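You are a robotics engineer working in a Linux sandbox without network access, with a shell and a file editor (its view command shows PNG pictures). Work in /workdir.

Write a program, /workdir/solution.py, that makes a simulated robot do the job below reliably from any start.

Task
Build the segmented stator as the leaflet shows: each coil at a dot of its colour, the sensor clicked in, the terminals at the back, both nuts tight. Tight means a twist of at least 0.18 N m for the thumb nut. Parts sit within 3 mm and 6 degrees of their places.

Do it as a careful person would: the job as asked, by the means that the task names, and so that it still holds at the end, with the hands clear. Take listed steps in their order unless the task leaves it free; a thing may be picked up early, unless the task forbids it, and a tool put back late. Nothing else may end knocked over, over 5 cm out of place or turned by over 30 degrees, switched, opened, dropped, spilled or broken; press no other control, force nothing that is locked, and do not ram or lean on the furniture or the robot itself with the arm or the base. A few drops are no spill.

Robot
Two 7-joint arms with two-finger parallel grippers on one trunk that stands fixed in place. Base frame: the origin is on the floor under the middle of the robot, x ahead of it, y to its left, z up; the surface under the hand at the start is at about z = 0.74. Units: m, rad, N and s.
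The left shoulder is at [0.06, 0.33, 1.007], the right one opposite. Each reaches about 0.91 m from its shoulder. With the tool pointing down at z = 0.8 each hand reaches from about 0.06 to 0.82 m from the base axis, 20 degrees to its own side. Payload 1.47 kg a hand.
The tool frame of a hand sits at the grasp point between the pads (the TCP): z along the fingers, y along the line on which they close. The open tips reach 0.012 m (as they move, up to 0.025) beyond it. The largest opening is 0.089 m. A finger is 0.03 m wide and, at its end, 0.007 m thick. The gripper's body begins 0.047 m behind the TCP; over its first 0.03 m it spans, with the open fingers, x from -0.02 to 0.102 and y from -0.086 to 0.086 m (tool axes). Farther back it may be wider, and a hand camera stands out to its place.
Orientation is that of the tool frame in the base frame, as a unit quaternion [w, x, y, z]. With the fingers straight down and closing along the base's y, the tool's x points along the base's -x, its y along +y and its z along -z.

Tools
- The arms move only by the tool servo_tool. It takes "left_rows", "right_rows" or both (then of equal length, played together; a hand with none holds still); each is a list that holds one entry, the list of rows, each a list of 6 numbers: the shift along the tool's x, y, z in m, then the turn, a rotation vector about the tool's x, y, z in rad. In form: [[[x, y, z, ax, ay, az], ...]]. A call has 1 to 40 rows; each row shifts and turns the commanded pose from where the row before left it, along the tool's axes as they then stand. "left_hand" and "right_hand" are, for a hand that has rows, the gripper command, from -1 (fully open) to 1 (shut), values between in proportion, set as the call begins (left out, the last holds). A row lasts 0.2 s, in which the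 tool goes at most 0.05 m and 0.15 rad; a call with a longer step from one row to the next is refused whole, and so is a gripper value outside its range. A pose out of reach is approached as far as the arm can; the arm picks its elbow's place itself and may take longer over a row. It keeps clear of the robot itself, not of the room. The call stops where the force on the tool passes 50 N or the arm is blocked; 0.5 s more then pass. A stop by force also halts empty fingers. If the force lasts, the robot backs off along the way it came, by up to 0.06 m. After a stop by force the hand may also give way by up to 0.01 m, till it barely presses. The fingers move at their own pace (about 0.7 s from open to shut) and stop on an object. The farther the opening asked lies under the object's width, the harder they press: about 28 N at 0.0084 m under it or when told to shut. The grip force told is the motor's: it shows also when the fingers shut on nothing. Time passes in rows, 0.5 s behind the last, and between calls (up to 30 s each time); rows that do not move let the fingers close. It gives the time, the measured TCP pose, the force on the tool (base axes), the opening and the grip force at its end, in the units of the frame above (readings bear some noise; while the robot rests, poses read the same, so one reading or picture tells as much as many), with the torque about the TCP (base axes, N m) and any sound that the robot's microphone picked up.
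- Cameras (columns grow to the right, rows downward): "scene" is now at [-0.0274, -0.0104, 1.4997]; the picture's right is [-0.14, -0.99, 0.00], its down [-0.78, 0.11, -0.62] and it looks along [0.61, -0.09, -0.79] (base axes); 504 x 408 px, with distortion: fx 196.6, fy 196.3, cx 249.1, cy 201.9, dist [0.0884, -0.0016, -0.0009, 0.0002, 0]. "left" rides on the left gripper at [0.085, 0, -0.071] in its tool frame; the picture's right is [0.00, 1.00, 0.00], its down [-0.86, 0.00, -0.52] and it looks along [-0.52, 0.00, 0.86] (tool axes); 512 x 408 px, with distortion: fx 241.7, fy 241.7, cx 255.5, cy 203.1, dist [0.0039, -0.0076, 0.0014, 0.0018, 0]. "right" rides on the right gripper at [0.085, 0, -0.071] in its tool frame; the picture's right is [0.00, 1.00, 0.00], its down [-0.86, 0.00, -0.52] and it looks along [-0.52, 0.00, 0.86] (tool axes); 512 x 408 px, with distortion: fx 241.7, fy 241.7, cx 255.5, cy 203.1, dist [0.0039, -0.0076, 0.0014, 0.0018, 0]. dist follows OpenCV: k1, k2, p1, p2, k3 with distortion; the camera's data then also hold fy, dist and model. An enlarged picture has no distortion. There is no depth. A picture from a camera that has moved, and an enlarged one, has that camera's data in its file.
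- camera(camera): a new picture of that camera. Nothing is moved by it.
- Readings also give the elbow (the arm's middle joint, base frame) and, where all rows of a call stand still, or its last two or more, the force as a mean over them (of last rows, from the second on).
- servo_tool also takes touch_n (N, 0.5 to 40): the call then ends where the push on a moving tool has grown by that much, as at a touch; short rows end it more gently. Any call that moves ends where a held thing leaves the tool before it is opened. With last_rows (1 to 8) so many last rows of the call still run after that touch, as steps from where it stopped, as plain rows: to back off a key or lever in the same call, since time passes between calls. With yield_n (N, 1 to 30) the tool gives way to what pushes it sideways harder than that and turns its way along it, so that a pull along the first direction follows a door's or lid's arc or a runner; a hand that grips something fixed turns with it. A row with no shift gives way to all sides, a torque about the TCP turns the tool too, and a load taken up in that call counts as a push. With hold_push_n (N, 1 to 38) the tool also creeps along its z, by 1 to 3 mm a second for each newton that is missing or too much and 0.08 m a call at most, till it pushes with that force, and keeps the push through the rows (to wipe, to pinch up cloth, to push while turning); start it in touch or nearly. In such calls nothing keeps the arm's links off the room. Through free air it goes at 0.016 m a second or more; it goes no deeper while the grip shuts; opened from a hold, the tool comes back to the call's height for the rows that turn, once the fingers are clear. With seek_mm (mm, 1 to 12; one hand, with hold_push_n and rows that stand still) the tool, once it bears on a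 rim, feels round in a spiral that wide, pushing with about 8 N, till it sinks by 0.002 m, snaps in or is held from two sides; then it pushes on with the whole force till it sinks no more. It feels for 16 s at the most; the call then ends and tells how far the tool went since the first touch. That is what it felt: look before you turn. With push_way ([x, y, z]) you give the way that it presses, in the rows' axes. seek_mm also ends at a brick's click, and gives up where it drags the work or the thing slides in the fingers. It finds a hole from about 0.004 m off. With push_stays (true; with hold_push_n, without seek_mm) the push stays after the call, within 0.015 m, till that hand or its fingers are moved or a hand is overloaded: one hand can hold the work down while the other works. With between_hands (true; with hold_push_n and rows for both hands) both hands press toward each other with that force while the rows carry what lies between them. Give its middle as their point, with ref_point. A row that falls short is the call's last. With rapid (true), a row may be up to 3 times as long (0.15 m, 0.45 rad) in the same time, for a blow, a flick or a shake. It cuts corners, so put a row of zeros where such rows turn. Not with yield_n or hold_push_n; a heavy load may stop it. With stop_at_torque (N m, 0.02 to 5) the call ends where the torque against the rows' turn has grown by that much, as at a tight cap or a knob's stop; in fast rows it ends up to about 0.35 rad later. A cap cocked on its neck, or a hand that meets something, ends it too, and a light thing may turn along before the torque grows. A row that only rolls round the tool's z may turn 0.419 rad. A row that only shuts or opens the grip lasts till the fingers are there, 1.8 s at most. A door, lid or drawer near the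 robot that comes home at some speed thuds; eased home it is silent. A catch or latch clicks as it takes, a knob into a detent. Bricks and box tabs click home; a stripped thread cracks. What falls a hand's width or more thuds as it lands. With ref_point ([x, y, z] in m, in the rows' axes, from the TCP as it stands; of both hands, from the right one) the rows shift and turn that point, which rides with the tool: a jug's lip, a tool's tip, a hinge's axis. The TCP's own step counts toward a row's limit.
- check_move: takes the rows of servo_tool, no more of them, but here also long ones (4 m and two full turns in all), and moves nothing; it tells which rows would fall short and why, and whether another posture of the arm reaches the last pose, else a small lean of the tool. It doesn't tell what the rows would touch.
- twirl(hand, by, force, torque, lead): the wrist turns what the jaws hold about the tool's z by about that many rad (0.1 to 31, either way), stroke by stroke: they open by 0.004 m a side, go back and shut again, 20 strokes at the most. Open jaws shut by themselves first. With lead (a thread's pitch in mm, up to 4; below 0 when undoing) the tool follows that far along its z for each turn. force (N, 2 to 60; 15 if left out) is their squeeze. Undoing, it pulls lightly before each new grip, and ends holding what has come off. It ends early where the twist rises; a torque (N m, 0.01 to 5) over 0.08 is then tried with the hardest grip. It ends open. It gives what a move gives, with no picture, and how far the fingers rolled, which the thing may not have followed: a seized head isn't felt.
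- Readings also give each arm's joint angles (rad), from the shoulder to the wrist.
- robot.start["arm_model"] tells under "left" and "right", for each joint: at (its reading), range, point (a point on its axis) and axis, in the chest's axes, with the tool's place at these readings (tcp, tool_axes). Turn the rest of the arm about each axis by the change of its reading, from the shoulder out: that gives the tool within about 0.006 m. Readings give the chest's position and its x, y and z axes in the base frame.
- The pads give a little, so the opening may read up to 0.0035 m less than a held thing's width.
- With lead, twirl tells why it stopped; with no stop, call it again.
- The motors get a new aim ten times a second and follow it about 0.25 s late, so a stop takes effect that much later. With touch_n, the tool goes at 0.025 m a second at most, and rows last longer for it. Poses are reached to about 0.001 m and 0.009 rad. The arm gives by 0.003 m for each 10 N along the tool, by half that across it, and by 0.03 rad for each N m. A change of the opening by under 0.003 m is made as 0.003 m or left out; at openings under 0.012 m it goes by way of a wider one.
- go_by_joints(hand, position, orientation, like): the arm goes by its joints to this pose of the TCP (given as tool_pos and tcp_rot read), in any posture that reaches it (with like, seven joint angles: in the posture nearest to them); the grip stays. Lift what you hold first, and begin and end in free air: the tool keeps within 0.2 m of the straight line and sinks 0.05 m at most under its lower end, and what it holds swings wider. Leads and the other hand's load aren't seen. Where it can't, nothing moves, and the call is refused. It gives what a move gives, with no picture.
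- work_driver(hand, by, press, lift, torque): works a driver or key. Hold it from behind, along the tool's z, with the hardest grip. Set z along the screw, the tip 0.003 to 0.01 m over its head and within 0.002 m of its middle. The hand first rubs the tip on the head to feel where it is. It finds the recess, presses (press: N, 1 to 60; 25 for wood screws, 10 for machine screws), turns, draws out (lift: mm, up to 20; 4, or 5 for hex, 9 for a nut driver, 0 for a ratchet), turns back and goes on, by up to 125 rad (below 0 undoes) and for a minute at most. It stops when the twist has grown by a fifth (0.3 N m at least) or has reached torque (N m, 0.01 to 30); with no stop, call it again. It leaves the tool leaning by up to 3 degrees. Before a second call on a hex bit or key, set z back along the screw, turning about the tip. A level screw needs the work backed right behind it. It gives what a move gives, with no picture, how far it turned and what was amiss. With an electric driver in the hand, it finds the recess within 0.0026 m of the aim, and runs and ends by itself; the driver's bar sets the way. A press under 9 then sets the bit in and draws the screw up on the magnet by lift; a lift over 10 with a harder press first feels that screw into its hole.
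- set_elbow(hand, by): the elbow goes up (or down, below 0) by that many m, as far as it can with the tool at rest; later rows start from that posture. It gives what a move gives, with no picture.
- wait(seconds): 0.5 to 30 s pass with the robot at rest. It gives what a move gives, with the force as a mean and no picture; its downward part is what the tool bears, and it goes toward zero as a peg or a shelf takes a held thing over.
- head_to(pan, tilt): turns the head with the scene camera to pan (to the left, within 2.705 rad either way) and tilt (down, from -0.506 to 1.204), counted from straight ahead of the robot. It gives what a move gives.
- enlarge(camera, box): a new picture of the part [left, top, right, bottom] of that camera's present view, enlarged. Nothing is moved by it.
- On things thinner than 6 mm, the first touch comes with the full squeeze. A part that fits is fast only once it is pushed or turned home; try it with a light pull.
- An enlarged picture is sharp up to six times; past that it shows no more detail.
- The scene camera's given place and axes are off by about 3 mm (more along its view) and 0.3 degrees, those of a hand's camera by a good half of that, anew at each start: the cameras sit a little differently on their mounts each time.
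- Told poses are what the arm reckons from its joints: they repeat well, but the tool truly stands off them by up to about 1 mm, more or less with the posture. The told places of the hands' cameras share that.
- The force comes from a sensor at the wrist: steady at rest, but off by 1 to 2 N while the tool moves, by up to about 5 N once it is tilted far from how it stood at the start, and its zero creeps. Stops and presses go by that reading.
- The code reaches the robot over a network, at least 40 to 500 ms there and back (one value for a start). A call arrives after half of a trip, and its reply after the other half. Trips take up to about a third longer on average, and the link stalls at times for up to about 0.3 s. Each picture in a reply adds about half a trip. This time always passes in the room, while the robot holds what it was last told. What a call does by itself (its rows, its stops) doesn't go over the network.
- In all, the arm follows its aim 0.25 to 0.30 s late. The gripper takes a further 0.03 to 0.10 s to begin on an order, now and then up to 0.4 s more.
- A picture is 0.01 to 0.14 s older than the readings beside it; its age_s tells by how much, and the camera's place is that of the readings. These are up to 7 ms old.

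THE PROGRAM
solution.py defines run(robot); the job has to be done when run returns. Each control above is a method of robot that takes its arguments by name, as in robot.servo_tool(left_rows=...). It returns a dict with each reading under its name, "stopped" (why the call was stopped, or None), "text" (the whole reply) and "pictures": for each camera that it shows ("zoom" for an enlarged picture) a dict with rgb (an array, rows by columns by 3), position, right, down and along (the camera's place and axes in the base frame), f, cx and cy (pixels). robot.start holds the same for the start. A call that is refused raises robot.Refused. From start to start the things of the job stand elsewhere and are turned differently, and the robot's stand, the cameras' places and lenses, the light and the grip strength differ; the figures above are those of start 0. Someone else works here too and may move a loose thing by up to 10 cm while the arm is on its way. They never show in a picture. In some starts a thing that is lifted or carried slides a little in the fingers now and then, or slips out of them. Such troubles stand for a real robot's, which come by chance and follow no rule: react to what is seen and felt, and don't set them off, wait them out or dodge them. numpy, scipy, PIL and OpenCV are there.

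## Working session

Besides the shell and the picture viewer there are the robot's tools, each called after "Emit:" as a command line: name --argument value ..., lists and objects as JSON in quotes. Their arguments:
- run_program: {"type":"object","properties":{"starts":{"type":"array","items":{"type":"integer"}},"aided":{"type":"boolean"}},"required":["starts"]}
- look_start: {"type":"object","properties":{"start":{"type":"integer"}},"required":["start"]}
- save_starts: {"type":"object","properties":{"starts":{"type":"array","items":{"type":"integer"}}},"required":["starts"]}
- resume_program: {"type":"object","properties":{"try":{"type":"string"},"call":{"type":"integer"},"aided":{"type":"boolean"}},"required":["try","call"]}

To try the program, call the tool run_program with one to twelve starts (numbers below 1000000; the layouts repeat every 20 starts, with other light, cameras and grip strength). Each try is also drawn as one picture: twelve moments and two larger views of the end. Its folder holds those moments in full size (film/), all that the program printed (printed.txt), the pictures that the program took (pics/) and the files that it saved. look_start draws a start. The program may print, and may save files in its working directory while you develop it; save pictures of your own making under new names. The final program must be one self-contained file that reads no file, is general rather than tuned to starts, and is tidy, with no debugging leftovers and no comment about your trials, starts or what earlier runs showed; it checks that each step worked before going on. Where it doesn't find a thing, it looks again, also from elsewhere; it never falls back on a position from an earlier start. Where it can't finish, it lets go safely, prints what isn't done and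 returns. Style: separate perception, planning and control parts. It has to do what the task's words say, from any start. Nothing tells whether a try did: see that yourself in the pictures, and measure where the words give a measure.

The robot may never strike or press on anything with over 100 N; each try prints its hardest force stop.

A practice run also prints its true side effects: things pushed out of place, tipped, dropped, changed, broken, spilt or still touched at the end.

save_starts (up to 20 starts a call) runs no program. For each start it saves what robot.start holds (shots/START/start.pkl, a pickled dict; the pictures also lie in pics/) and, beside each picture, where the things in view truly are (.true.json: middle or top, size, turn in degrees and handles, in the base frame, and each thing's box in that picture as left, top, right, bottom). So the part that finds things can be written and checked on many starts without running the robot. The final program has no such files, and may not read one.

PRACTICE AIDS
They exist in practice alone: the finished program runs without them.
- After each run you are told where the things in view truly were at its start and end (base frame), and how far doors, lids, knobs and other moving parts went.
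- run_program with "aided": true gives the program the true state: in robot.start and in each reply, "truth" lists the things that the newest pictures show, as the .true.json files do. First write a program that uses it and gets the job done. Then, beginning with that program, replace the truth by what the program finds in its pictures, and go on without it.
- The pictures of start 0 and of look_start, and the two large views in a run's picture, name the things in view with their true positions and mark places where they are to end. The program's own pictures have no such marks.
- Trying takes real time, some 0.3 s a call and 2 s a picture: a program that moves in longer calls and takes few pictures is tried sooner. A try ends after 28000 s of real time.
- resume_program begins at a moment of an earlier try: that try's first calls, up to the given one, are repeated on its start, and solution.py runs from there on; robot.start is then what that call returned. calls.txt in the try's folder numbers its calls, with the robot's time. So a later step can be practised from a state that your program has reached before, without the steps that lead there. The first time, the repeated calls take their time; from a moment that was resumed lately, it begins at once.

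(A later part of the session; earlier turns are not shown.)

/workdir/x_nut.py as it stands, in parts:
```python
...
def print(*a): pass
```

View /workdir/my/a.png

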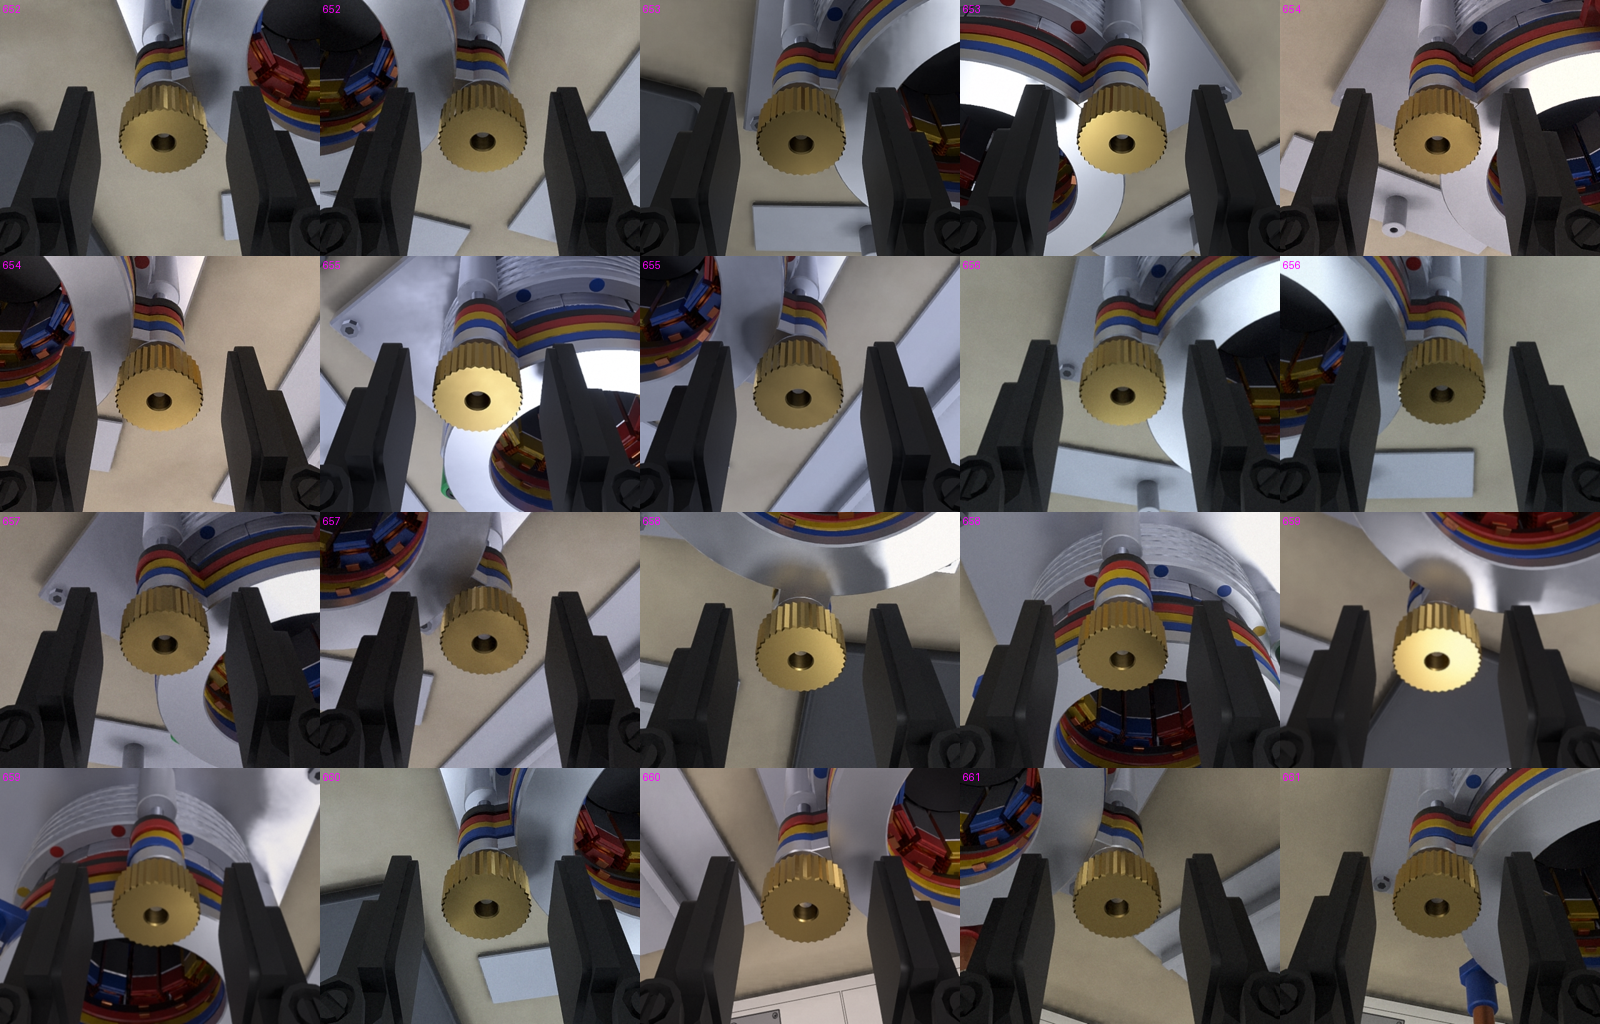

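```bash
cd /workdir && for d in runs/048_*; do echo "== $d"; cat $d/printed.txt; done
```

```text
== runs/048_start652
The stator is built.
== runs/048_start653
Trying again: the red coil has left the fingers.
Trying again: the yellow coil has left the fingers.
Trying again: the thumb nut has left the fingers.
The stator is built.
== runs/048_start654
Trying again: the red coil has left the fingers.
Trying again: the right hand did not get to [ 0.257 -0.196  0.847].
Trying again: the right hand was stopped: out of reach.
Trying again: the sensor has left the fingers.
Trying again: the thumb nut can't be put in place as it is held.
The stator is built.
== runs/048_start655
Trying again: the thumb nut stops 8 mm short of its place.
The stator is built.
== runs/048_start656
Trying again: the red coil has left the fingers.
Trying again: the red ring has left the fingers.
The stator is built.
== runs/048_start657
The stator is built.
== runs/048_start658
The stator is built.
== runs/048_start659
The stator is built.
== runs/048_start660
The stator is built.
== runs/048_start661
Trying again: the red ring has left the fingers.
Trying again: the grey ring has left the fingers.
Trying again: the thumb nut has left the fingers.
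Trying again: the fingers closed to 0 mm at the thumb nut.
Trying again: the thumb nut is no longer where it was seen.
The stator is built.
```

```bash
cd /workdir && ls runs/048_start661 runs/048_start661/film; python -c "
from PIL import Image
print(Image.open('runs/048_start661/film.png').size)"; tail -30 runs/048_start661/calls.txt | cut -c1-220
```

```text
runs/048_start661:
calls.txt
film
film.png
pics
printed.txt
solution.py

runs/048_start661/film:
00_0s.png
01_41s.png
02_94s.png
03_139s.png
04_207s.png
05_326s.png
06_453s.png
07_696s.png
08_813s.png
09_962s.png
10_1229s.png
11_1471s.png
(1280, 1000)
635 1249.6 s servo_tool
636 1250.9 s servo_tool
637 1258.0 s servo_tool
638 1258.9 s servo_tool
639 1259.1 s enlarge
640 1260.1 s servo_tool
641 1262.9 s servo_tool
642 1325.5 s twirl
643 1325.6 s enlarge
644 1385.6 s twirl
645 1385.9 s enlarge
646 1419.2 s twirl
647 1419.4 s enlarge
648 1420.8 s servo_tool
649 1423.0 s go_by_joints
650 1424.2 s wait
651 1425.9 s servo_tool
652 1427.7 s servo_tool
653 1444.3 s twirl
654 1444.5 s enlarge
655 1445.9 s servo_tool
656 1447.4 s go_by_joints
657 1448.6 s wait
658 1449.5 s servo_tool
659 1451.3 s servo_tool
660 1463.4 s twirl
661 1463.5 s enlarge
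662 1465.0 s servo_tool
663 1470.0 s go_by_joints
664 1471.2 s wait
```

View /workdir/runs/048_start661/film.png

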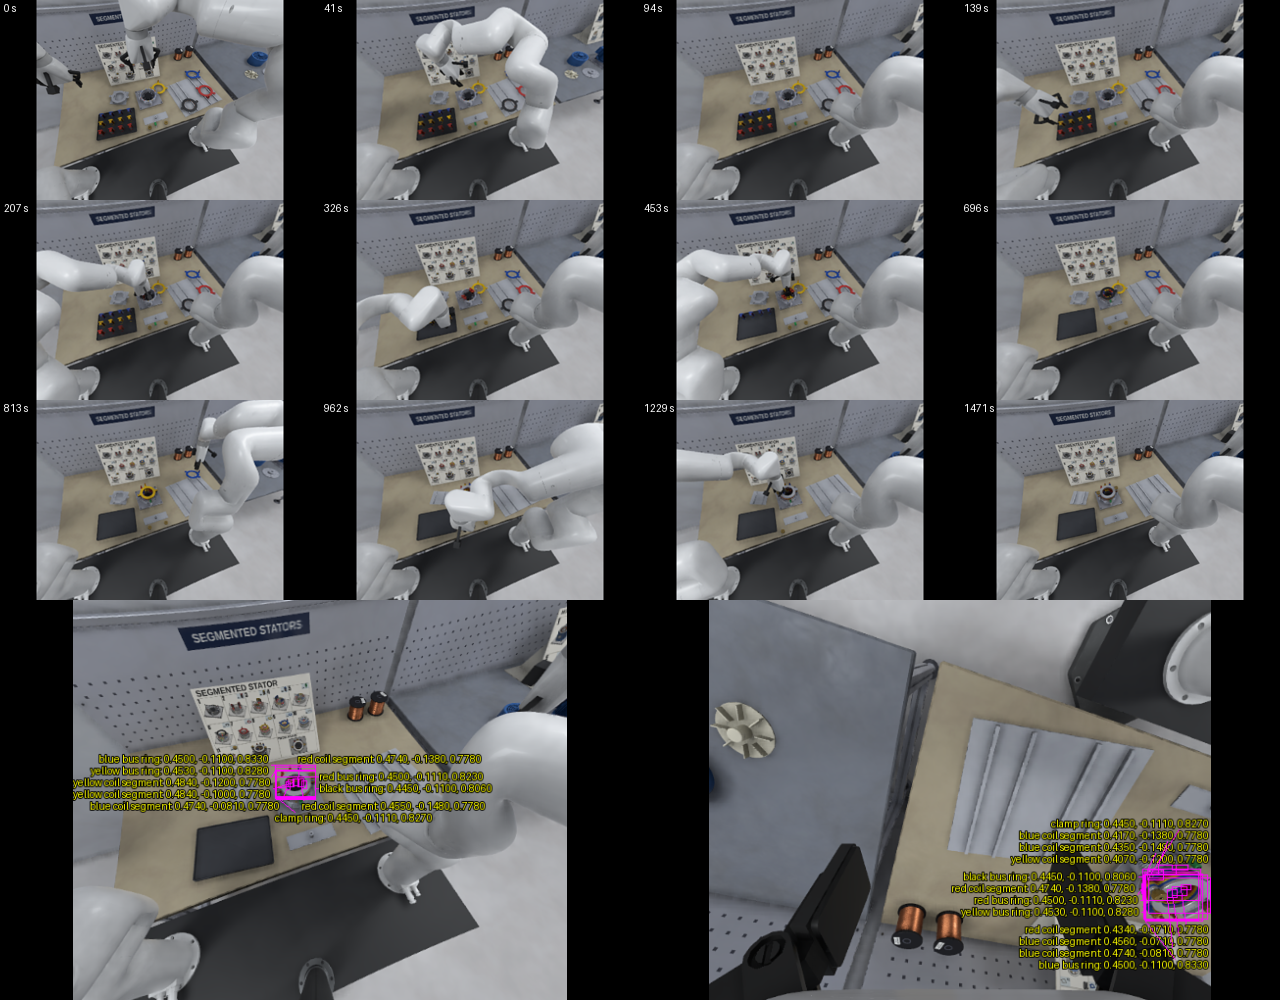

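```bash
cd /workdir && ls runs/048_start661/pics | grep png | tr '\n' ' ' | cut -c1-3500; echo; grep -n "def " src/h_job.py; ls runs/048_start661/pics | wc -l
```

```text
000_left.png 000_right.png 000_scene.png 009_zoom.png 013_zoom.png 016_zoom.png 020_zoom.png 023_zoom.png 027_zoom.png 031_zoom.png 032_zoom.png 042_zoom.png 046_zoom.png 050_zoom.png 054_zoom.png 058_zoom.png 062_zoom.png 069_zoom.png 072_zoom.png 076_zoom.png 079_zoom.png 083_zoom.png 086_zoom.png 087_zoom.png 097_zoom.png 101_zoom.png 106_zoom.png 108_zoom.png 119_zoom.png 131_zoom.png 144_zoom.png 146_zoom.png 155_zoom.png 168_zoom.png 170_zoom.png 179_zoom.png 191_zoom.png 193_zoom.png 202_zoom.png 214_zoom.png 216_zoom.png 224_zoom.png 236_zoom.png 238_zoom.png 247_zoom.png 259_zoom.png 261_zoom.png 270_zoom.png 282_zoom.png 284_zoom.png 292_zoom.png 304_zoom.png 306_zoom.png 315_zoom.png 326_zoom.png 329_zoom.png 338_zoom.png 350_zoom.png 352_zoom.png 361_zoom.png 372_zoom.png 374_zoom.png 383_zoom.png 394_zoom.png 396_zoom.png 405_zoom.png 419_zoom.png 421_zoom.png 430_zoom.png 435_zoom.png 443_zoom.png 445_zoom.png 455_zoom.png 458_zoom.png 461_zoom.png 465_zoom.png 469_zoom.png 471_zoom.png 480_zoom.png 486_zoom.png 490_zoom.png 492_zoom.png 500_zoom.png 505_zoom.png 509_zoom.png 512_zoom.png 520_zoom.png 525_zoom.png 529_zoom.png 531_zoom.png 540_zoom.png 545_zoom.png 548_zoom.png 551_zoom.png 554_zoom.png 559_zoom.png 561_zoom.png 569_zoom.png 574_zoom.png 578_zoom.png 580_zoom.png 592_zoom.png 595_zoom.png 598_zoom.png 601_zoom.png 604_zoom.png 607_zoom.png 610_zoom.png 613_zoom.png 617_zoom.png 619_zoom.png 630_zoom.png 632_zoom.png 634_zoom.png 637_zoom.png 640_zoom.png 643_zoom.png 646_zoom.png 649_zoom.png 652_zoom.png 655_zoom.png 662_zoom.png 664_zoom.png 673_zoom.png 678_zoom.png 681_zoom.png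 687_zoom.png 689_zoom.png 697_zoom.png 702_zoom.png 704_zoom.png 707_zoom.png 714_zoom.png 721_zoom.png 

16:def persist(step, *arguments):
28:    def __init__(self, robot):
39:    def arm_names(self):
42:    def cruising(self, tool, width):
45:    def rise(self):
55:    def repose(self, target):
65:    def go_to(self, target, width=None):
75:    def carry_over(self, tool):
81:    def use(self, name):
89:    def views_from(self, poses, points=None, margin=0.0):
99:    def overlook(self, point, distance=0.3, choice=0):
109:    def look_round(self, point, distance, half):
118:    def find_the_housing(self):
127:    def touch_housing(self):
138:    def calibrate(self):
167:    def survey(self, offsets, choice=0):
174:    def prepare(self):
190:    def search_for_ring(self, kind, views, centre):
199:    def search_for_small(self, kind, views, centre):
217:    def find(self, kind):
243:    def choose(self, kind, seat):
259:    def lose(self, thing):
264:    def inspect(self, thing, plan):
284:    def grip(self, thing, plan):
301:    def close_on(self, kind, frame, grasp, opening):
313:    def hand_over(self, seat):
340:    def pick(self, kind, seat):
353:    def placing(self, seat):
363:    def sight(self, final):
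381:    def put(self, seat):
401:    def let_go(self):
407:    def lay_down(self, seat):
414:    def free_the_hand(self):
427:    def bring(self, kind, seat):
443:    def install(self, kind, seat, finish):
468:    def press(self, point, force):
486:    def look_at_seated(self, kind, frame):
494:    def unseat(self, kind, frame, why):
501:    def seat(self, in_housing, yaws=(0.0,), **measures):
504:    def fit_coil(self, slot):
507:        def finish(frame):
520:    def fit_sensor(self):
521:        def finish(frame):
536:    def fit_ring(self, colour):
539:        def finish(frame):
552:    def nut_height(self, frame):
560:    def reach_round_nut(self, frame):
572:    def start_nut(self, side):
574:        def finish(frame):
588:    def tighten_nut(self, side):
597:    def steps(self):
611:    def stand_back(self):
620:def run(robot):
268
```

```bash
cd /workdir && cat src/h_job.py
```

```text
# =============================================================================
# The job
# =============================================================================

PARKS = {"left": level((0.25, 0.66, 1.08), -0.3) @ DOWN, "right": level((0.25, -0.66, 1.08), 0.3) @ DOWN}
# How many moves one part may take, and how far round a place a search looks.
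MOVES, SEARCHED = 20, 0.17
# The twist that the nuts get, in N m, and their height when they nearly bear.
TIGHT, SNUG = 0.26, RING_TOPS["grey"] + NUT_FOOT + 0.3 * MM
# Where a thing is tried at its seat, in units of the seat's play; it is sighted anew before each group.
NUDGES = np.array([[(0, 0), (0, 0), (1, 0), (-1, 0)], [(0, 0), (0, 1), (0, -1), (0, 0)], [(1, 1), (-1, -1), (1, -1), (-1, 1)]])


def persist(step, *arguments):
    """Runs a step that can simply be begun anew, three times at most."""
    for _ in range(2):
        try:
            return step(*arguments)
        except Trouble as trouble:
            log("TROUBLE", trouble)
            print(f"Trying again: {trouble}.")
    return step(*arguments)


class Builder:
    def __init__(self, robot):
        self.link = Link(robot)
        self.arms = {name: Arm(self.link, name) for name in ("right", "left")}
        self.bench = Bench()
        self.planner = Planner(self.bench, {name: arm.kinematics for name, arm in self.arms.items()})
        self.arm = self.arms["right"]
        self.lost_at, self.search_aside = None, np.zeros(3)
        self.nuts = {}

    # ----- getting about

    def arm_names(self):
        return sorted(self.arms, key=lambda name: name != self.arm.name)

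    def cruising(self, tool, width):
        return self.planner.cruising(self.arm.name, tool, width, self.arm.held)

    def rise(self):
        """Lifts the hand, and what it holds, straight up over everything."""
        arm = self.arm
        above = self.cruising(arm.aim, arm.width)
        if arm.held:
            above, = self.planner.carrying([above], arm.held)
        lift = above[2, 3] - arm.aim[2, 3]
        if lift > 2 * MM:
            arm.go(raised(arm.aim, min(8 * MM, lift / 4)), raised(arm.aim, lift / 2), above)

    def repose(self, target):
        """Takes the empty hand to a pose by the joints if that way is clear; an arm that is awry goes higher to clear it."""
        arm = self.arm
        for lift in (0, 0.05, 0.1) if arm.awry else (0,):
            if lift:
                arm.move(raised(arm.aim, 0.05))
            if self.planner.passes_high(arm.name, arm.joints, raised(target, lift), arm.width) and arm.repose(raised(target, lift)):
                return not lift
        return False

    def go_to(self, target, width=None):
        """Rises and takes the empty hand to a pose in free air: far by the joints, else at an even height."""
        arm = self.arm
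        self.rise()
        far = norm(target[:3, 3] - arm.aim[:3, 3]) > 0.1 or norm(turn_of(inv(arm.aim) @ target)) > 0.6
        if arm.held or not (far or arm.awry) or not self.repose(target):
            arm.swing_to(target, width)
        elif width is not None and abs(width - arm.width) > 3 * MM:
            arm.set_fingers(width)

    def carry_over(self, tool):
        """Carries the held thing, low but over everything, until the hand is over a pose; gently if it could roll."""
        arm = self.arm
        self.rise()
        arm.swing(self.planner.route(arm.name, arm.aim, arm.joints[6], tool, arm.held), step=0.02 if arm.held.kind.round else 0.048)

    def use(self, name):
        """Makes an arm the one at work, with the other one out of its way."""
        if self.arm.name != name:
            self.go_to(PARKS[self.arm.name], WIDE_OPEN)
            self.arm = self.arms[name]
        if self.arm.housing is not None:
            self.bench.housing = self.arm.housing

    def views_from(self, poses, points=None, margin=0.0):
        """The views from those of some poses that the hand gets to."""
        for tool in poses:
            try:
                self.go_to(tool, WIDE_OPEN)
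            except Trouble as trouble:
                print(f"Leaving out a view: {trouble}.")
            else:
                yield self.arm.look(points, margin)

    def overlook(self, point, distance=0.3, choice=0):
        """A wide view of a point from over it, by whichever arm gets there; or None."""
        for pitches, name in itertools.product(((0.54, 0.25), (0.0, -0.3)), self.arm_names()):
            arm = self.arms[name]
            poses = list(self.planner.viewpoints(name, arm.mount, point, distance, pitches))[choice:]
            if poses and (arm.housing is not None or arm is self.arm):
                self.use(name)
                return next(self.views_from(poses), None)
        return None

    def look_round(self, point, distance, half):
        """Views from several sides of what lies round a point, by the arm that gets round it best."""
        poses = {name: self.planner.views_round(name, self.arms[name].mount, point, distance, 4) for name in self.arm_names()}
        spans = {name: sum(apart(a, b) for a, b in itertools.combinations(each, 2)) for name, each in poses.items()}
        self.use(max(spans, key=lambda name: spans[name] * (1.5 if name == self.arm.name else 1)))
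        return list(self.views_from(poses[self.arm.name], point + circle(half)))

    # ----- getting to know the bench

    def find_the_housing(self):
        rim_z = ROUGH_TABLE_Z + RIM_HEIGHT
        for choice, x, y in itertools.product(range(2), (0.52, 0.36, 0.68), (-0.12, -0.4, 0.15)):
            view = self.overlook(np.array([x, y, rim_z]), 0.32, choice)
            self.bench.housing = view and find_housing(view, view.ahead(rim_z))
            if self.bench.housing is not None:
                return
        raise Trouble("the housing was not found")

    def touch_housing(self):
        """The rim's height by a light touch on the mandrel, or None if that is out of reach."""
        arm, top = self.arm, carry(self.bench.housing, MANDREL_TOP * UP)
        tool = next(self.planner.downright(arm.name, top, arm.aim, 0), None)
        if tool is None:
            return None
        self.go_to(self.cruising(tool, 0), 0)
        arm.go(raised(tool, 12 * MM))
        left = arm.feel(raised(tool, -8 * MM), 3)
        return self.bench.housing[2, 3] + left - 8 * MM if left > MM else None

    def calibrate(self):
        """Finds the housing as the arm at work reckons it, and how its camera sits and sees colours."""
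        arm, bench = self.arm, self.bench
        views, rough = [], []
        for view in self.views_from(self.planner.calibration_poses(arm.name, arm.mount, 6), carry(bench.housing, circle(0.075)), 0.01):
            frame = find_housing(view, bench.housing, 0.085, 0.7 * MM)
            if frame is not None:
                views.append(view)
                rough.append(level(frame[:3, 3], yaw_of(bench.housing) + wrap(12 * (yaw_of(frame) - yaw_of(bench.housing))) / 12))
        if len(views) < 2:
            raise Trouble(f"the {arm.name} camera did not see the housing's dots")
        arm.gains = table_gains(arm.look(), bench.housing)
        for view in views:
            view.correct(np.eye(4), arm.gains)
        if not bench.dots:
            back = face_back(views, rough)
            rough = [frame @ back for frame in rough]
            bench.dots = read_dots(views, rough)
        sightings = [(view, dot_pixels(view, frame, bench.dots)) for view, frame in zip(views, rough)]
        bench.housing = level(np.r_[np.mean(rough, axis=0)[:2, 3], bench.housing[2, 3]], yaw_of(rough[0]))
        rim_z = self.touch_housing()
        start = raised(bench.housing, 0 if rim_z is None else rim_z - bench.housing[2, 3])
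        slack = [0.01, 0.01, 1.0 * MM if rim_z is None else 0.1 * MM, 0.1]
        housing, correction, misfit = fit_housing(sightings, start, slack, [1.5 * MM] * 3 + [0.003] * 3)
        log("cal", arm.name, housing[:3, 3], yaw_of(housing) / DEG, rim_z, correction[:3, 3] / MM, turn_of(correction) / DEG, arm.gains, misfit / MM, [len(p) for _, p in sightings], bench.dots)
        if misfit > 1.0 * MM:
            raise Trouble(f"the {arm.name} camera's views of the housing don't agree")
        bench.housing, arm.housing, arm.correction = housing, housing, correction

    def survey(self, offsets, choice=0):
        for offset in offsets:
            view = self.overlook(carry(self.bench.housing, (*offset, -RIM_HEIGHT)), choice=choice)
            if view:
                self.bench.note_bare(view)
                self.bench.search(view)

    def prepare(self):
        """Finds the housing, then the parts round it, with more views as long as one is missing."""
        for name, tool in (("left", PARKS["left"]), ("right", level((0.36, -0.2, 1.06), -0.6) @ DOWN)):
            if not self.arms[name].repose(tool):
                self.arms[name].swing_to(tool)
        self.find_the_housing()
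        persist(self.calibrate)
        self.survey([(0.0, -0.25), (0.08, -0.47), (-0.03, -0.52), (-0.17, -0.5), (-0.17, -0.25), (-0.17, 0.0)])
        self.use("left")
        persist(self.calibrate)
        self.survey([(0.0, 0.22), (-0.16, 0.26)])
        for offset in ((0.08, 0.22), (-0.12, 0.36), (-0.2, 0.05), (-0.05, -0.28), (0.0, -0.52)):
            if any(map(self.bench.missing, PARTS)):
                self.survey([offset], choice=1)
        for t in self.bench.things: log(t.kind.name, t.frame, t.support)

    def search_for_ring(self, kind, views, centre):
        for widest in (10 * DEG, 80 * DEG):
            thing = find_leaning_ring(views, kind, centre, SEARCHED, widest)
            if thing:
                log("found", kind.name, thing.frame, thing.support)
                self.bench.add(thing, 0.44)
                if thing.support > 0.6:
                    return

    def search_for_small(self, kind, views, centre):
        """Goes close to the spots of a kind's paint that belong to nothing known."""
        bench, tried = self.bench, []
        while bench.missing(kind) and len(tried) < 4:
            spots = paint_spots(views, kind.paint, centre, SEARCHED, bench.painted_points(kind.paint))
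            spot = next((spot for spot in spots if all(norm((spot - each)[:2]) > 0.03 for each in tried)), None)
            if spot is None:
                return
            tried.append(spot)
            close = self.look_round(spot, 0.2, 0.06)
            spots = paint_spots(close, kind.paint, np.r_[spot[:2], centre[2]], 0.06, bench.painted_points(kind.paint)) if close else []
            for view in close:
                view.screens += bench.screens(spot)
            if len(spots):
                thing = find_fallen_small(close, kind, spots)
                log("found", kind.name, thing.frame, thing.support, spot)
                bench.add(thing, 0.45)

    def find(self, kind):
        """Looks for a missing thing round where one was lost, then all over the bench, and for what else has moved there.

        After a search in vain, the next one looks from places a little aside.
        """
        bench = self.bench
        known = len(bench.loose(kind))
        places = [] if self.lost_at is None else [self.lost_at + (x, y, 0) for x, y in ((0, 0), (0, -0.14), (0, 0.14), (-0.12, 0), (0.12, 0))]
        places += [carry(bench.housing, (x, y, 0)) for y in (-0.48, -0.24, 0.0, 0.3) for x in (0.04, -0.17)]
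        for place in places:
            centre = np.r_[place[:2], bench.table_z] + self.search_aside
            views = self.look_round(centre + 0.02 * UP, 0.28, SEARCHED)
            if len(views) < 2:
                continue
            bench.note_bare(max(views, key=lambda view: -view.camera[2, 2]))
            for each in dict.fromkeys([kind] + bench.check(views, centre, SEARCHED)):
                (self.search_for_ring if each.hollow else self.search_for_small)(each, views, centre)
            if len(bench.loose(kind)) > known or not bench.missing(kind):
                self.search_aside = np.zeros(3)
                return
        self.search_aside = 0.08 * heading(np.arctan2(*self.search_aside[1::-1]) + 120 * DEG)
        if not bench.loose(kind):
            raise Trouble(f"no {kind.name} was found")

    # ----- taking a thing and putting it down

    def choose(self, kind, seat):
        """The thing of a kind to take next and the plan for it; if none has room, a neighbour that is in the way."""
        bench, arms = self.bench, self.arm_names()
        things = sorted(bench.loose(kind), key=lambda thing: thing.tries // 3 + apart(thing.frame, bench.housing))
        if not things:
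            raise Trouble(f"no loose {kind.name} is known")
        others = sorted((thing for thing in bench.things if thing is not things[0] and apart(thing.frame, things[0].frame) < 0.1),
                        key=lambda thing: apart(thing.frame, things[0].frame))
        choices = itertools.chain(((thing, self.planner.plan(thing, seat, arms)) for thing in things),
                                  ((thing, self.planner.clearing(thing, arms)) for thing in others))
        for thing, plan in choices:
            if plan:
                return thing, plan
        self.lose(things[0])
        raise Trouble(f"no hand has room to take the {kind.name}")

    def lose(self, thing):
        """Forgets a thing, so that it is looked for anew."""
        self.bench.forget(thing)
        self.lost_at = thing.frame[:3, 3]

    def inspect(self, thing, plan):
        """Looks at a thing from beside and from over its grasp, to know exactly how it lies."""
        arm, bench = self.arm, self.bench
        views = []
        for tool in self.planner.inspection_poses(arm.name, arm.mount, thing, plan):
            self.go_to(tool, plan.opening)
            views.append(arm.look(thing.points, 0.035 if thing.kind.round else 0.02))
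            views[-1].screens += bench.screens(thing.frame[:3, 3], thing)
        fit = locate(views, thing)
        log("seen", thing.kind.name, fit.frame, fit.support, (fit.frame[:3, 3] - thing.frame[:3, 3]) / MM)
        if fit.support < 0.45:
            self.lose(thing)
            raise Trouble(f"the {thing.kind.name} is no longer where it was seen")
        thing.frame, thing.support = bench.settled(thing.kind, sighted(views, thing.kind, fit).frame), fit.support
        if thing.kind.round or tilt_of(thing.frame) > 20 * DEG:
            post = find_post(views, bench.table_z, thing.frame[:3, 3])
            log("post", post)
            if post is not None and (thing.kind is SENSOR or apart(post, thing.frame) > 12 * MM):
                bench.post = post

    def grip(self, thing, plan):
        arm, kind, grasp = self.arm, thing.kind, plan.grasp
        tool = thing.frame @ grasp.tool
        self.go_to(self.cruising(tool, plan.opening), plan.opening)
        before, top = tool @ shift(z=-10 * MM), max(self.bench.table_z + 0.066, thing.points[:, 2].max() + 0.008)
        arm.go(raised(before, max(5 * MM, top - hand_bottom(before, plan.opening))))
< truncated lines 290-327 >
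...rouble(f"the {kind.name} is not seen where it is held out")
        tool = fit.frame @ grasp.tool
        try:
            taker.go(tool @ shift(z=-15 * MM))
            taker.feel(tool, 4)
            log("taker", (taker.pose - tool)[:3, 3] / MM, taker.joints)
            self.close_on(kind, fit.frame, grasp, opening)
            self.arm = giver
            self.let_go()
        finally:
            self.arm.go(self.arm.aim @ shift(z=-STAND_OFF))
        self.use(taker.name)

    def pick(self, kind, seat):
        """Takes a loose thing of a kind, or one in its way, and gives the seat that it can be brought to in this grasp."""
        inspected = None
        for _ in range(5):
            thing, plan = self.choose(kind, seat())
            if inspected == (thing, plan.arm):
                self.grip(thing, plan)
                return plan.seat
            self.use(plan.arm)
            self.inspect(thing, plan)
            inspected = (thing, plan.arm)
        raise Trouble(f"neither hand settles on a {kind.name}")

    def placing(self, seat):
        """The best pose for the held thing in a seat, and the height over it to let go at."""
        arm = self.arm
        ways = [(cost + 0.2 * abs(arm.kinematics.solve(frame @ inv(arm.held.in_tool))[6] - arm.joints[6]), height, frame)
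                for frame, height, cost in self.planner.placings(arm.name, arm.held, seat, leeway=0.03)]
        if not ways:
            raise Trouble(f"the {arm.held.kind.name} can't be put in place as it is held")
        _, height, frame = min(ways, key=lambda way: way[0])
        return frame, height

    def sight(self, final):
        """Measures how the thing sits in the hand, and gives the shift of the housing as seen from here."""
        arm, bench, held = self.arm, self.bench, self.arm.held
        points = carry(arm.pose @ held.in_tool, held.kind.shape.points)
        view = arm.look(np.vstack([points, dot_places(bench.housing)]) if final else points, 0.008)
        fit = sight_held(view, held.kind, view.tool @ held.in_tool)
        log("held", fit.support, ((inv(view.tool) @ fit.frame)[:3, 3] - held.in_tool[:3, 3]) / MM, turn_of(inv(view.tool) @ fit.frame @ inv(held.in_tool)) / DEG, arm.width / MM, arm.read("joint angles"))
        if fit.support > 0.35:
            held.in_tool = inv(view.tool) @ fit.frame
        elif final:
            raise Trouble(f"the {held.kind.name} is not seen as it should be between the fingers")
        pixels = dot_pixels(view, bench.housing, bench.dots) if final else {}
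        if len(pixels) < 2:
            return np.eye(4)
        seen, _, misfit = fit_housing([(view, pixels)], bench.housing, [0.6 * MM, 0.6 * MM, 0.3 * MM, 0.004])
        log("dots", len(pixels), (seen - bench.housing)[:3, 3] / MM, (yaw_of(seen) - yaw_of(bench.housing)) / DEG, misfit / MM)
        return seen @ inv(bench.housing) if misfit < 0.5 * MM else np.eye(4)

    def put(self, seat):
        """Lowers the held thing into a seat, a little aside where it catches, and gives its pose there."""
        arm, held = self.arm, self.arm.held
        frame, height = self.placing(seat)
        seat, left = replace(seat, frames=[frame]), np.inf
        self.carry_over(frame @ inv(held.in_tool))
        for nudges in NUDGES:
            arm.go(raised(frame @ inv(held.in_tool), seat.entry + 8 * MM + held.sag))
            offset = self.sight(seat.final)
            height = self.placing(seat)[1]
            for nudge in nudges:
                tool = offset @ frame @ shift(*seat.play * nudge) @ inv(held.in_tool)
                arm.go(raised(tool, seat.entry + 4 * MM))
                creeping = [raised(tool, each) for each in seat.entry + np.arange(3, -5, -1) * MM if each > height]
                last, left = left, arm.feel(raised(tool, height or -MM), 5, creeping)
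                log("put", seat.play * nudge / MM, "height", height / MM, "left", left / MM, arm.read("wrist_force"), (arm.pose - tool)[:2, 3] / MM)
                if left < 3 * MM or (left < seat.proud and abs(left - last) < 2 * MM):
                    return frame
        raise Trouble(f"the {held.kind.name} stops {left / MM:.0f} mm short of its place")

    def let_go(self):
        arm = self.arm
        if arm.held:
            arm.set_fingers(arm.held.width + RELEASE)
            arm.held = None

    def lay_down(self, seat):
        """Puts the held thing on the bench."""
        kind = self.arm.held.kind
        frame = self.put(seat)
        self.let_go()
        self.bench.things.append(Thing(kind, frame, 1.0))

    def free_the_hand(self):
        """Notes where a thing has left the fingers of either hand, or puts one that is still held on a bare place."""
        self.use(min(self.arm_names(), key=lambda name: not self.arms[name].held))
        arm = self.arm
        if arm.held and not arm.grips:
            self.lost_at, arm.held = carry(arm.pose, arm.held.in_tool[:3, 3]), None
        self.rise()
        if arm.held:
            seat = self.planner.place_aside(arm.name, arm.aim, arm.held)
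            if seat is None:
                raise Trouble(f"there is no place to put the {arm.held.kind.name} down")
            self.lay_down(seat)

    def bring(self, kind, seat):
        """Makes the next move that gets a thing of a kind nearer to its seat, and gives its pose once it is there."""
        self.free_the_hand()
        if self.bench.missing(kind):
            self.find(kind)
        for thing in self.bench.loose(kind):
            frame = None if thing.tries else seat().holding(thing)
            if frame is not None:
                self.bench.forget(thing)
                return frame
        target = self.pick(kind, seat)
        if target is None:
            self.hand_over(seat())
            target = seat()
        return self.put(target) if target.final else self.lay_down(target)

    def install(self, kind, seat, finish):
        """Brings a thing of a kind to a seat, by way of the bench if need be, and starts afresh after a trouble.

        `seat` gives the seat as the arm at work reckons it, and `finish` lets
        go of the thing there and makes sure of it.
        """
        troubles = []
        for arm in self.arms.values():
            arm.kinematics.barred.clear()
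        for _ in range(MOVES):
            try:
                frame = self.bring(kind, seat)
                if frame is not None:
                    self.lost_at = frame[:3, 3]
                    finish(frame)
                    self.bench.seated.append((kind, inv(self.bench.housing) @ frame))
                    return
            except Trouble as trouble:
                log("TROUBLE", trouble)
                troubles.append(str(trouble))
                if troubles[-4:] == [str(trouble)] * 4 and "fingers" not in str(trouble):
                    break
                print(f"Trying again: {trouble}.")
        raise Trouble(f"the {kind.name} could not be fitted ({', '.join(dict.fromkeys(troubles))})")

    def press(self, point, force):
        """Presses down on a point with the shut fingers, and gives how far over it they ended."""
        arm = self.arm
        points = self.bench.obstacles()
        points = points[points[:, 2] > point[2] + MM]
        tool = next((tool for tool in self.planner.downright(arm.name, point, arm.aim, 0) if clearance(tool, 0, points) > 2 * MM), None)
        if tool is None:
            raise Trouble(f"the {arm.name} hand has no room to press")
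        above = raised(tool, 18 * MM)
        arm.go(raised(arm.aim, max(0, above[2, 3] - arm.aim[2, 3]) + 5 * MM))
        if norm(turn_of(inv(arm.aim) @ tool)) > 0.1 or apart(arm.aim, tool) > 0.02:
            self.go_to(self.cruising(tool, 0), 0)
        arm.go(above, width=0, rest=2)
        beyond = force * GIVE
        left = arm.feel(raised(tool, -beyond), force) - beyond
        log("press", left / MM, arm.read("wrist_force"), self.link.heard)
        return left

    def look_at_seated(self, kind, frame):
        """How a thing that was just let go sits, as seen from over it."""
        self.rise()
        view = self.arm.look(carry(frame, kind.shape.points), 0.01)
        fit = refine([view], kind.shape, kind.paint, frame, [2 * MM] * 3 + [0.03] * 3)
        log("seated", kind.name, fit.support, inv(frame) @ fit.frame)
        return sighted([view], kind, fit)

    def unseat(self, kind, frame, why):
        """Notes a thing that does not sit right as loose, to be taken again."""
        self.bench.things.append(Thing(kind, frame, 0.6, tries=1))
        raise Trouble(f"the {kind.name} {why}")

    # ----- the leaflet's steps

    def seat(self, in_housing, yaws=(0.0,), **measures):
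        return lambda: Seat([self.bench.housing @ in_housing @ spin(z=yaw) for yaw in yaws], **measures)

    def fit_coil(self, slot):
        kind = COILS[self.bench.dots[slot]]

        def finish(frame):
            self.let_go()
            for force in (6, 15):
                left = self.press(carry(frame, COIL_HALF * UP), force)
                if abs(left) < 1.5 * MM:
                    return
                if left < 0:
                    raise Trouble(f"the {kind.name} is not felt in its slot")
            self.unseat(kind, raised(frame, left), f"stands {left / MM:.0f} mm too high")

        in_housing = spin(z=SLOT_ANGLES[slot]) @ shift(COIL_RADIUS, 0, PLATE_TOP + COIL_HALF)
        self.install(kind, self.seat(in_housing, entry=2 * COIL_HALF, drop=11 * MM), finish)

    def fit_sensor(self):
        def finish(frame):
            self.let_go()
            self.link.heard.clear()
            for force in (28, 36):
                left = self.press(carry(frame, SENSOR_HALF * UP), force)
                if left < -3 * MM:
                    raise Trouble("the sensor is not felt in its socket")
                if left < 1.5 * MM and any("snap" in sound or "click" in sound for sound in self.link.heard):
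                    return
            if left > 0.7 * MM:
                self.unseat(SENSOR, raised(frame, left), "does not click in")

        measures = dict(play=1.5 * MM, entry=SENSOR_TIP - SENSOR_HALF, drop=6 * MM, proud=8 * MM)
        self.install(SENSOR, self.seat(level(SOCKET + SENSOR_HALF * UP), all_round(30 * DEG), **measures), finish)

    def fit_ring(self, colour):
        kind = RINGS[colour]

        def finish(frame):
            self.let_go()
            seen = self.look_at_seated(kind, frame)
            off = inv(frame) @ seen.frame
            if seen.support < 0.35:
                raise Trouble(f"the {kind.name} is not seen on the studs")
            if norm(off[:3, 3]) > 3 * MM or norm(turn_of(off)) > 3 * DEG:
                self.unseat(kind, seen.frame, "does not lie right on the studs")

        top = RING_TOPS[colour]
        yaws = [0.0] if colour in TERMINALS else [0.0, np.pi]
        self.install(kind, self.seat(shift(z=top), yaws, entry=STUD_TOP - top + RING_THICKNESS[colour], drop=3 * MM), finish)

    def nut_height(self, frame):
        """The height of a nut over the housing's rim, seen from where the hand stands."""
        fit = locate_on_stud(self.arm.look(carry(frame, NUT.shape.points), 0.025), frame)
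        log("nut", (fit.frame[2, 3] - self.bench.housing[2, 3]) / MM, fit.support)
        if fit.support < 0.5:
            raise Trouble("the thumb nut is not seen on its stud")
        return fit.frame[2, 3] - self.bench.housing[2, 3]

    def reach_round_nut(self, frame):
        """Brings the fingers round a nut on its stud, unless they are there."""
        arm, opening = self.arm, 2 * NUT_RADIUS + 12 * MM
        tool = next(self.planner.downright(arm.name, carry(frame, -3 * MM * UP), arm.aim, opening), None)
        if tool is None:
            raise Trouble(f"the {arm.name} hand can't reach the thumb nut")
        if not arm.held and norm((arm.pose - tool)[:3, 3]) > 5 * MM:
            self.go_to(self.cruising(tool, opening), opening)
            arm.go(raised(tool, 20 * MM))
            if arm.feel(tool, 4) > 3 * MM:
                raise Trouble("the fingers don't get round the thumb nut")

    def start_nut(self, side):
        """Runs a nut down until it nearly bears; tightened alone, it would tip the rings."""
        def finish(frame):
            self.reach_round_nut(frame)
            height = THREAD_START
            for _ in range(6):
                stuck = self.arm.twirl(min(20, 2 * np.pi * (height - SNUG) / THREAD_PITCH), TIGHT)
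                height = self.nut_height(raised(frame, height - THREAD_START))
                if height < SNUG + (1.0 if stuck else 0.4) * MM:
                    self.nuts[side] = (self.arm.name, raised(frame, height - THREAD_START))
                    return
            self.unseat(NUT, raised(frame, height - THREAD_START), "does not run down its stud")

        measures = dict(play=1.2 * MM, entry=5 * MM, drop=0)
        self.install(NUT, self.seat(shift(0, side * STUD_RADIUS, THREAD_START), all_round(30 * DEG), **measures), finish)

    def tighten_nut(self, side):
        name, frame = self.nuts[side]
        self.use(name)
        self.reach_round_nut(frame)
        if not any(self.arm.twirl(12, TIGHT) for _ in range(3)):
            raise Trouble("the thumb nut does not get tight")
        if self.nut_height(frame) > SNUG + 1.0 * MM:
            raise Trouble("the thumb nut is tight before it bears on the grey ring")

    def steps(self):
        """The leaflet's steps in their order, each with its name."""
        for colour in COILS:
            for slot in [slot for slot, dot in enumerate(self.bench.dots) if dot == colour]:
                yield f"{colour} coil in slot {slot + 1}", partial(self.fit_coil, slot)
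        yield "sensor", self.fit_sensor
        for colour in RINGS:
            yield f"{colour} ring", partial(self.fit_ring, colour)
        yield "left thumb nut", partial(self.start_nut, 1)
        yield "right thumb nut", partial(self.start_nut, -1)
        yield "tightening the right nut", partial(persist, self.tighten_nut, -1)
        yield "tightening the left nut", partial(persist, self.tighten_nut, 1)
        yield "checking the right nut", partial(persist, self.tighten_nut, -1)

    def stand_back(self):
        """Puts down what is still held and takes the hand away."""
        for step in (self.free_the_hand, self.free_the_hand, lambda: self.go_to(PARKS[self.arm.name])):
            try:
                step()
            except Trouble as trouble:
                print(f"While standing back: {trouble}.")


def run(robot):
    builder = Builder(robot)
    to_do = {"the whole stator": None}
    try:
        builder.prepare()
        to_do = dict(builder.steps())
        for name in list(to_do):
            log("STEP", name, builder)
            to_do[name]()
            del to_do[name]
    except Trouble as trouble:
        print(f"Stopped: {trouble}.")
    builder.stand_back()
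    print(f"Not done: {', '.join(to_do)}." if to_do else "The stator is built.")
```

```bash
cd /workdir && python - <<'E'
from PIL import Image, ImageDraw
d='runs/048_start661/pics/'
ns=[394,405,419,430,435,443,455,480,486,500,505,520]
W,H=400,320
im=Image.new('RGB',(W*4,H*3))
for i,n in enumerate(ns):
    p=Image.open(d+'%03d_zoom.png'%n).convert('RGB').resize((W,H)); ImageDraw.Draw(p).text((3,3),str(n),fill=(255,0,255)); im.paste(p,(i%4*W,i//4*H))
im.save('my/b661.png')
E
```

```text
(no output)
```

View /workdir/my/b661.png

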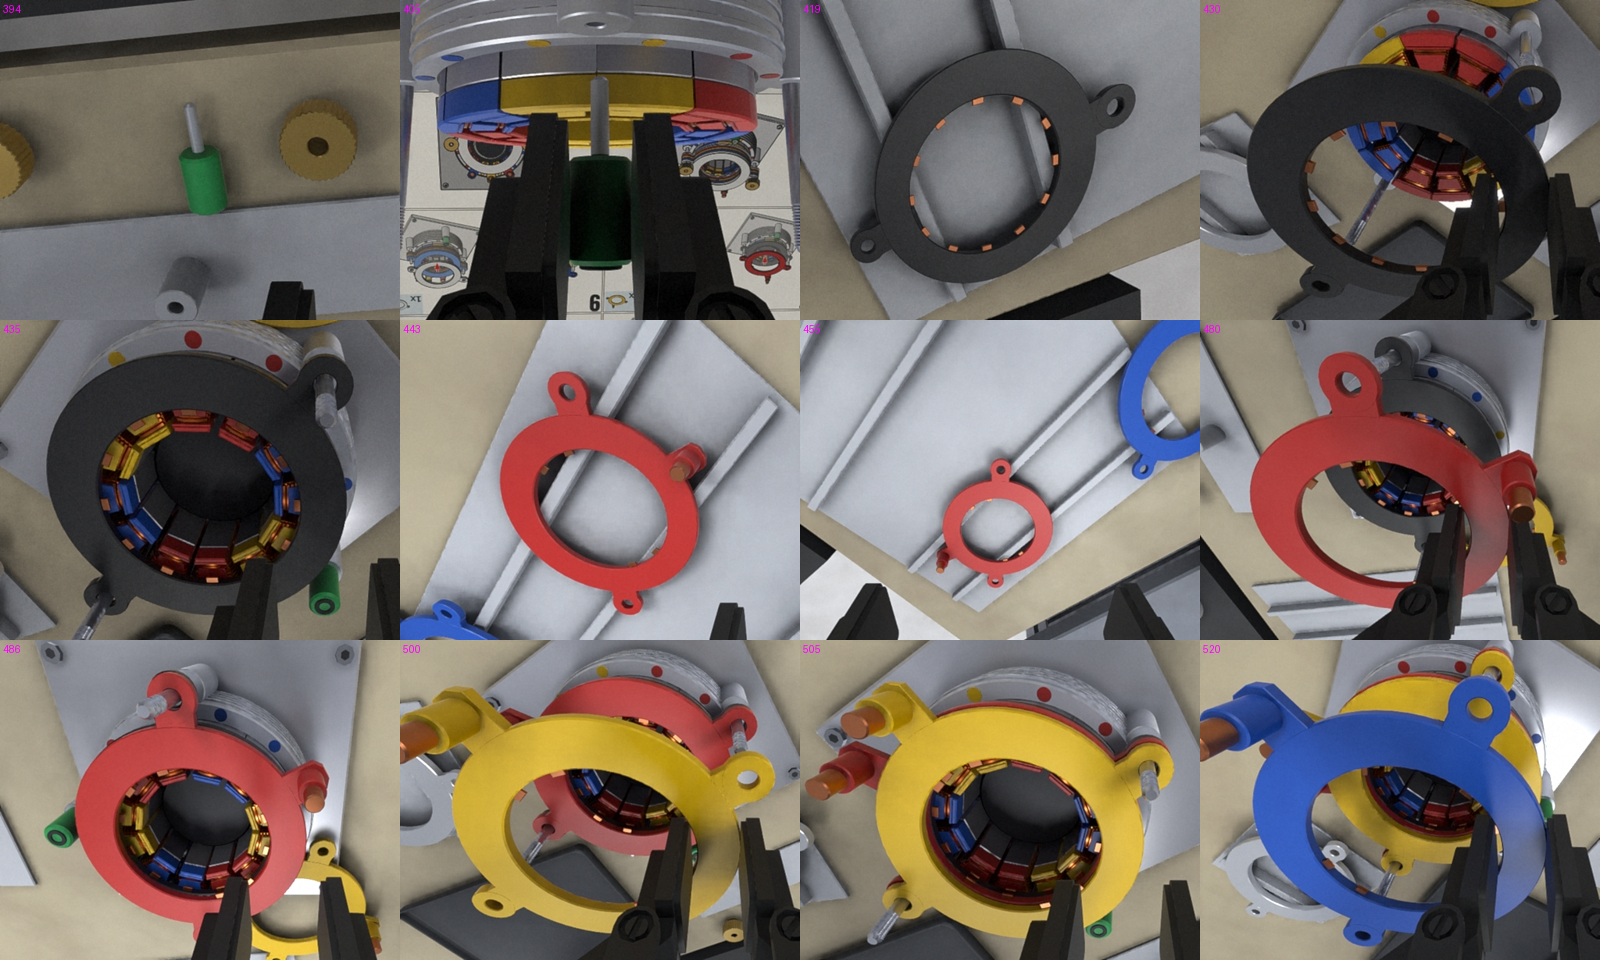

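```bash
cd /workdir && python - <<'E'
import glob, numpy as np, cv2
from PIL import Image, ImageDraw
W,H=320,256
ds=sorted(glob.glob('runs/048_*'))
im=Image.new('RGB',(W*5,H*4))
for i,d in enumerate(ds):
    fs=sorted(glob.glob(d+'/pics/*zoom*.png'),key=lambda f:int(f.split('/')[-1].split('_')[0]))
    sc=[]
    for f in fs[len(fs)//2:]:
        a=np.asarray(Image.open(f).convert('RGB')); h=cv2.cvtColor(a,cv2.COLOR_RGB2HSV).astype(int)
        s=(h[...,1]>110)&(h[...,2]>40)
        g=(s&(h[...,0]>50)&(h[...,0]<85)).mean(); b=(s&(h[...,0]>100)&(h[...,0]<125)).mean()
        y=(s&(h[...,0]>17)&(h[...,0]<32)&(h[...,1]>150)).mean(); r=(s&((h[...,0]<6)|(h[...,0]>172))).mean()
        sc.append((f,g,b,y,r))
    big=[x for x in sc if max(x[2:])>0.1]
    first=sc.index(big[0])
    late=sc[first:]
    c=sorted(late,key=lambda x:-x[1])[0]
    bl=[x for x in late if x[2]>0.09][-1]
    for k,x in enumerate((c,bl)):
        p=Image.open(x[0]).convert('RGB').resize((W,H)); ImageDraw.Draw(p).text((3,3),d[-3:]+' '+x[0].split('/')[-1],fill=(255,0,255)); j=2*i+k; im.paste(p,(j%5*W,j//5*H))
im.save('my/c048.png')
E
cmp solution.py runs/048_start661/solution.py && echo same; grep -nE "open\(|pickle|truth|log\(|imwrite|\.save\(|np\.load" solution.py | head
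```

```text
same
779:    logs = np.log(plan.rgb + 0.15 * np.median(view.rgb) + 1)
804:    logs = np.log(colours + 5)
913:            score += abs(facing) * np.log((view.colours(rim).mean() + 5) / (view.colours(mouth).mean() + 5))
1114:        grey = np.log(plan.rgb.min(axis=2) + 10)
1116:        dark = np.log(plan.rgb.max(axis=2) + 10)
1238:        shades = np.log((view.colours(places[seen]) + 5) / (TABLE_COLOUR + 5))
```

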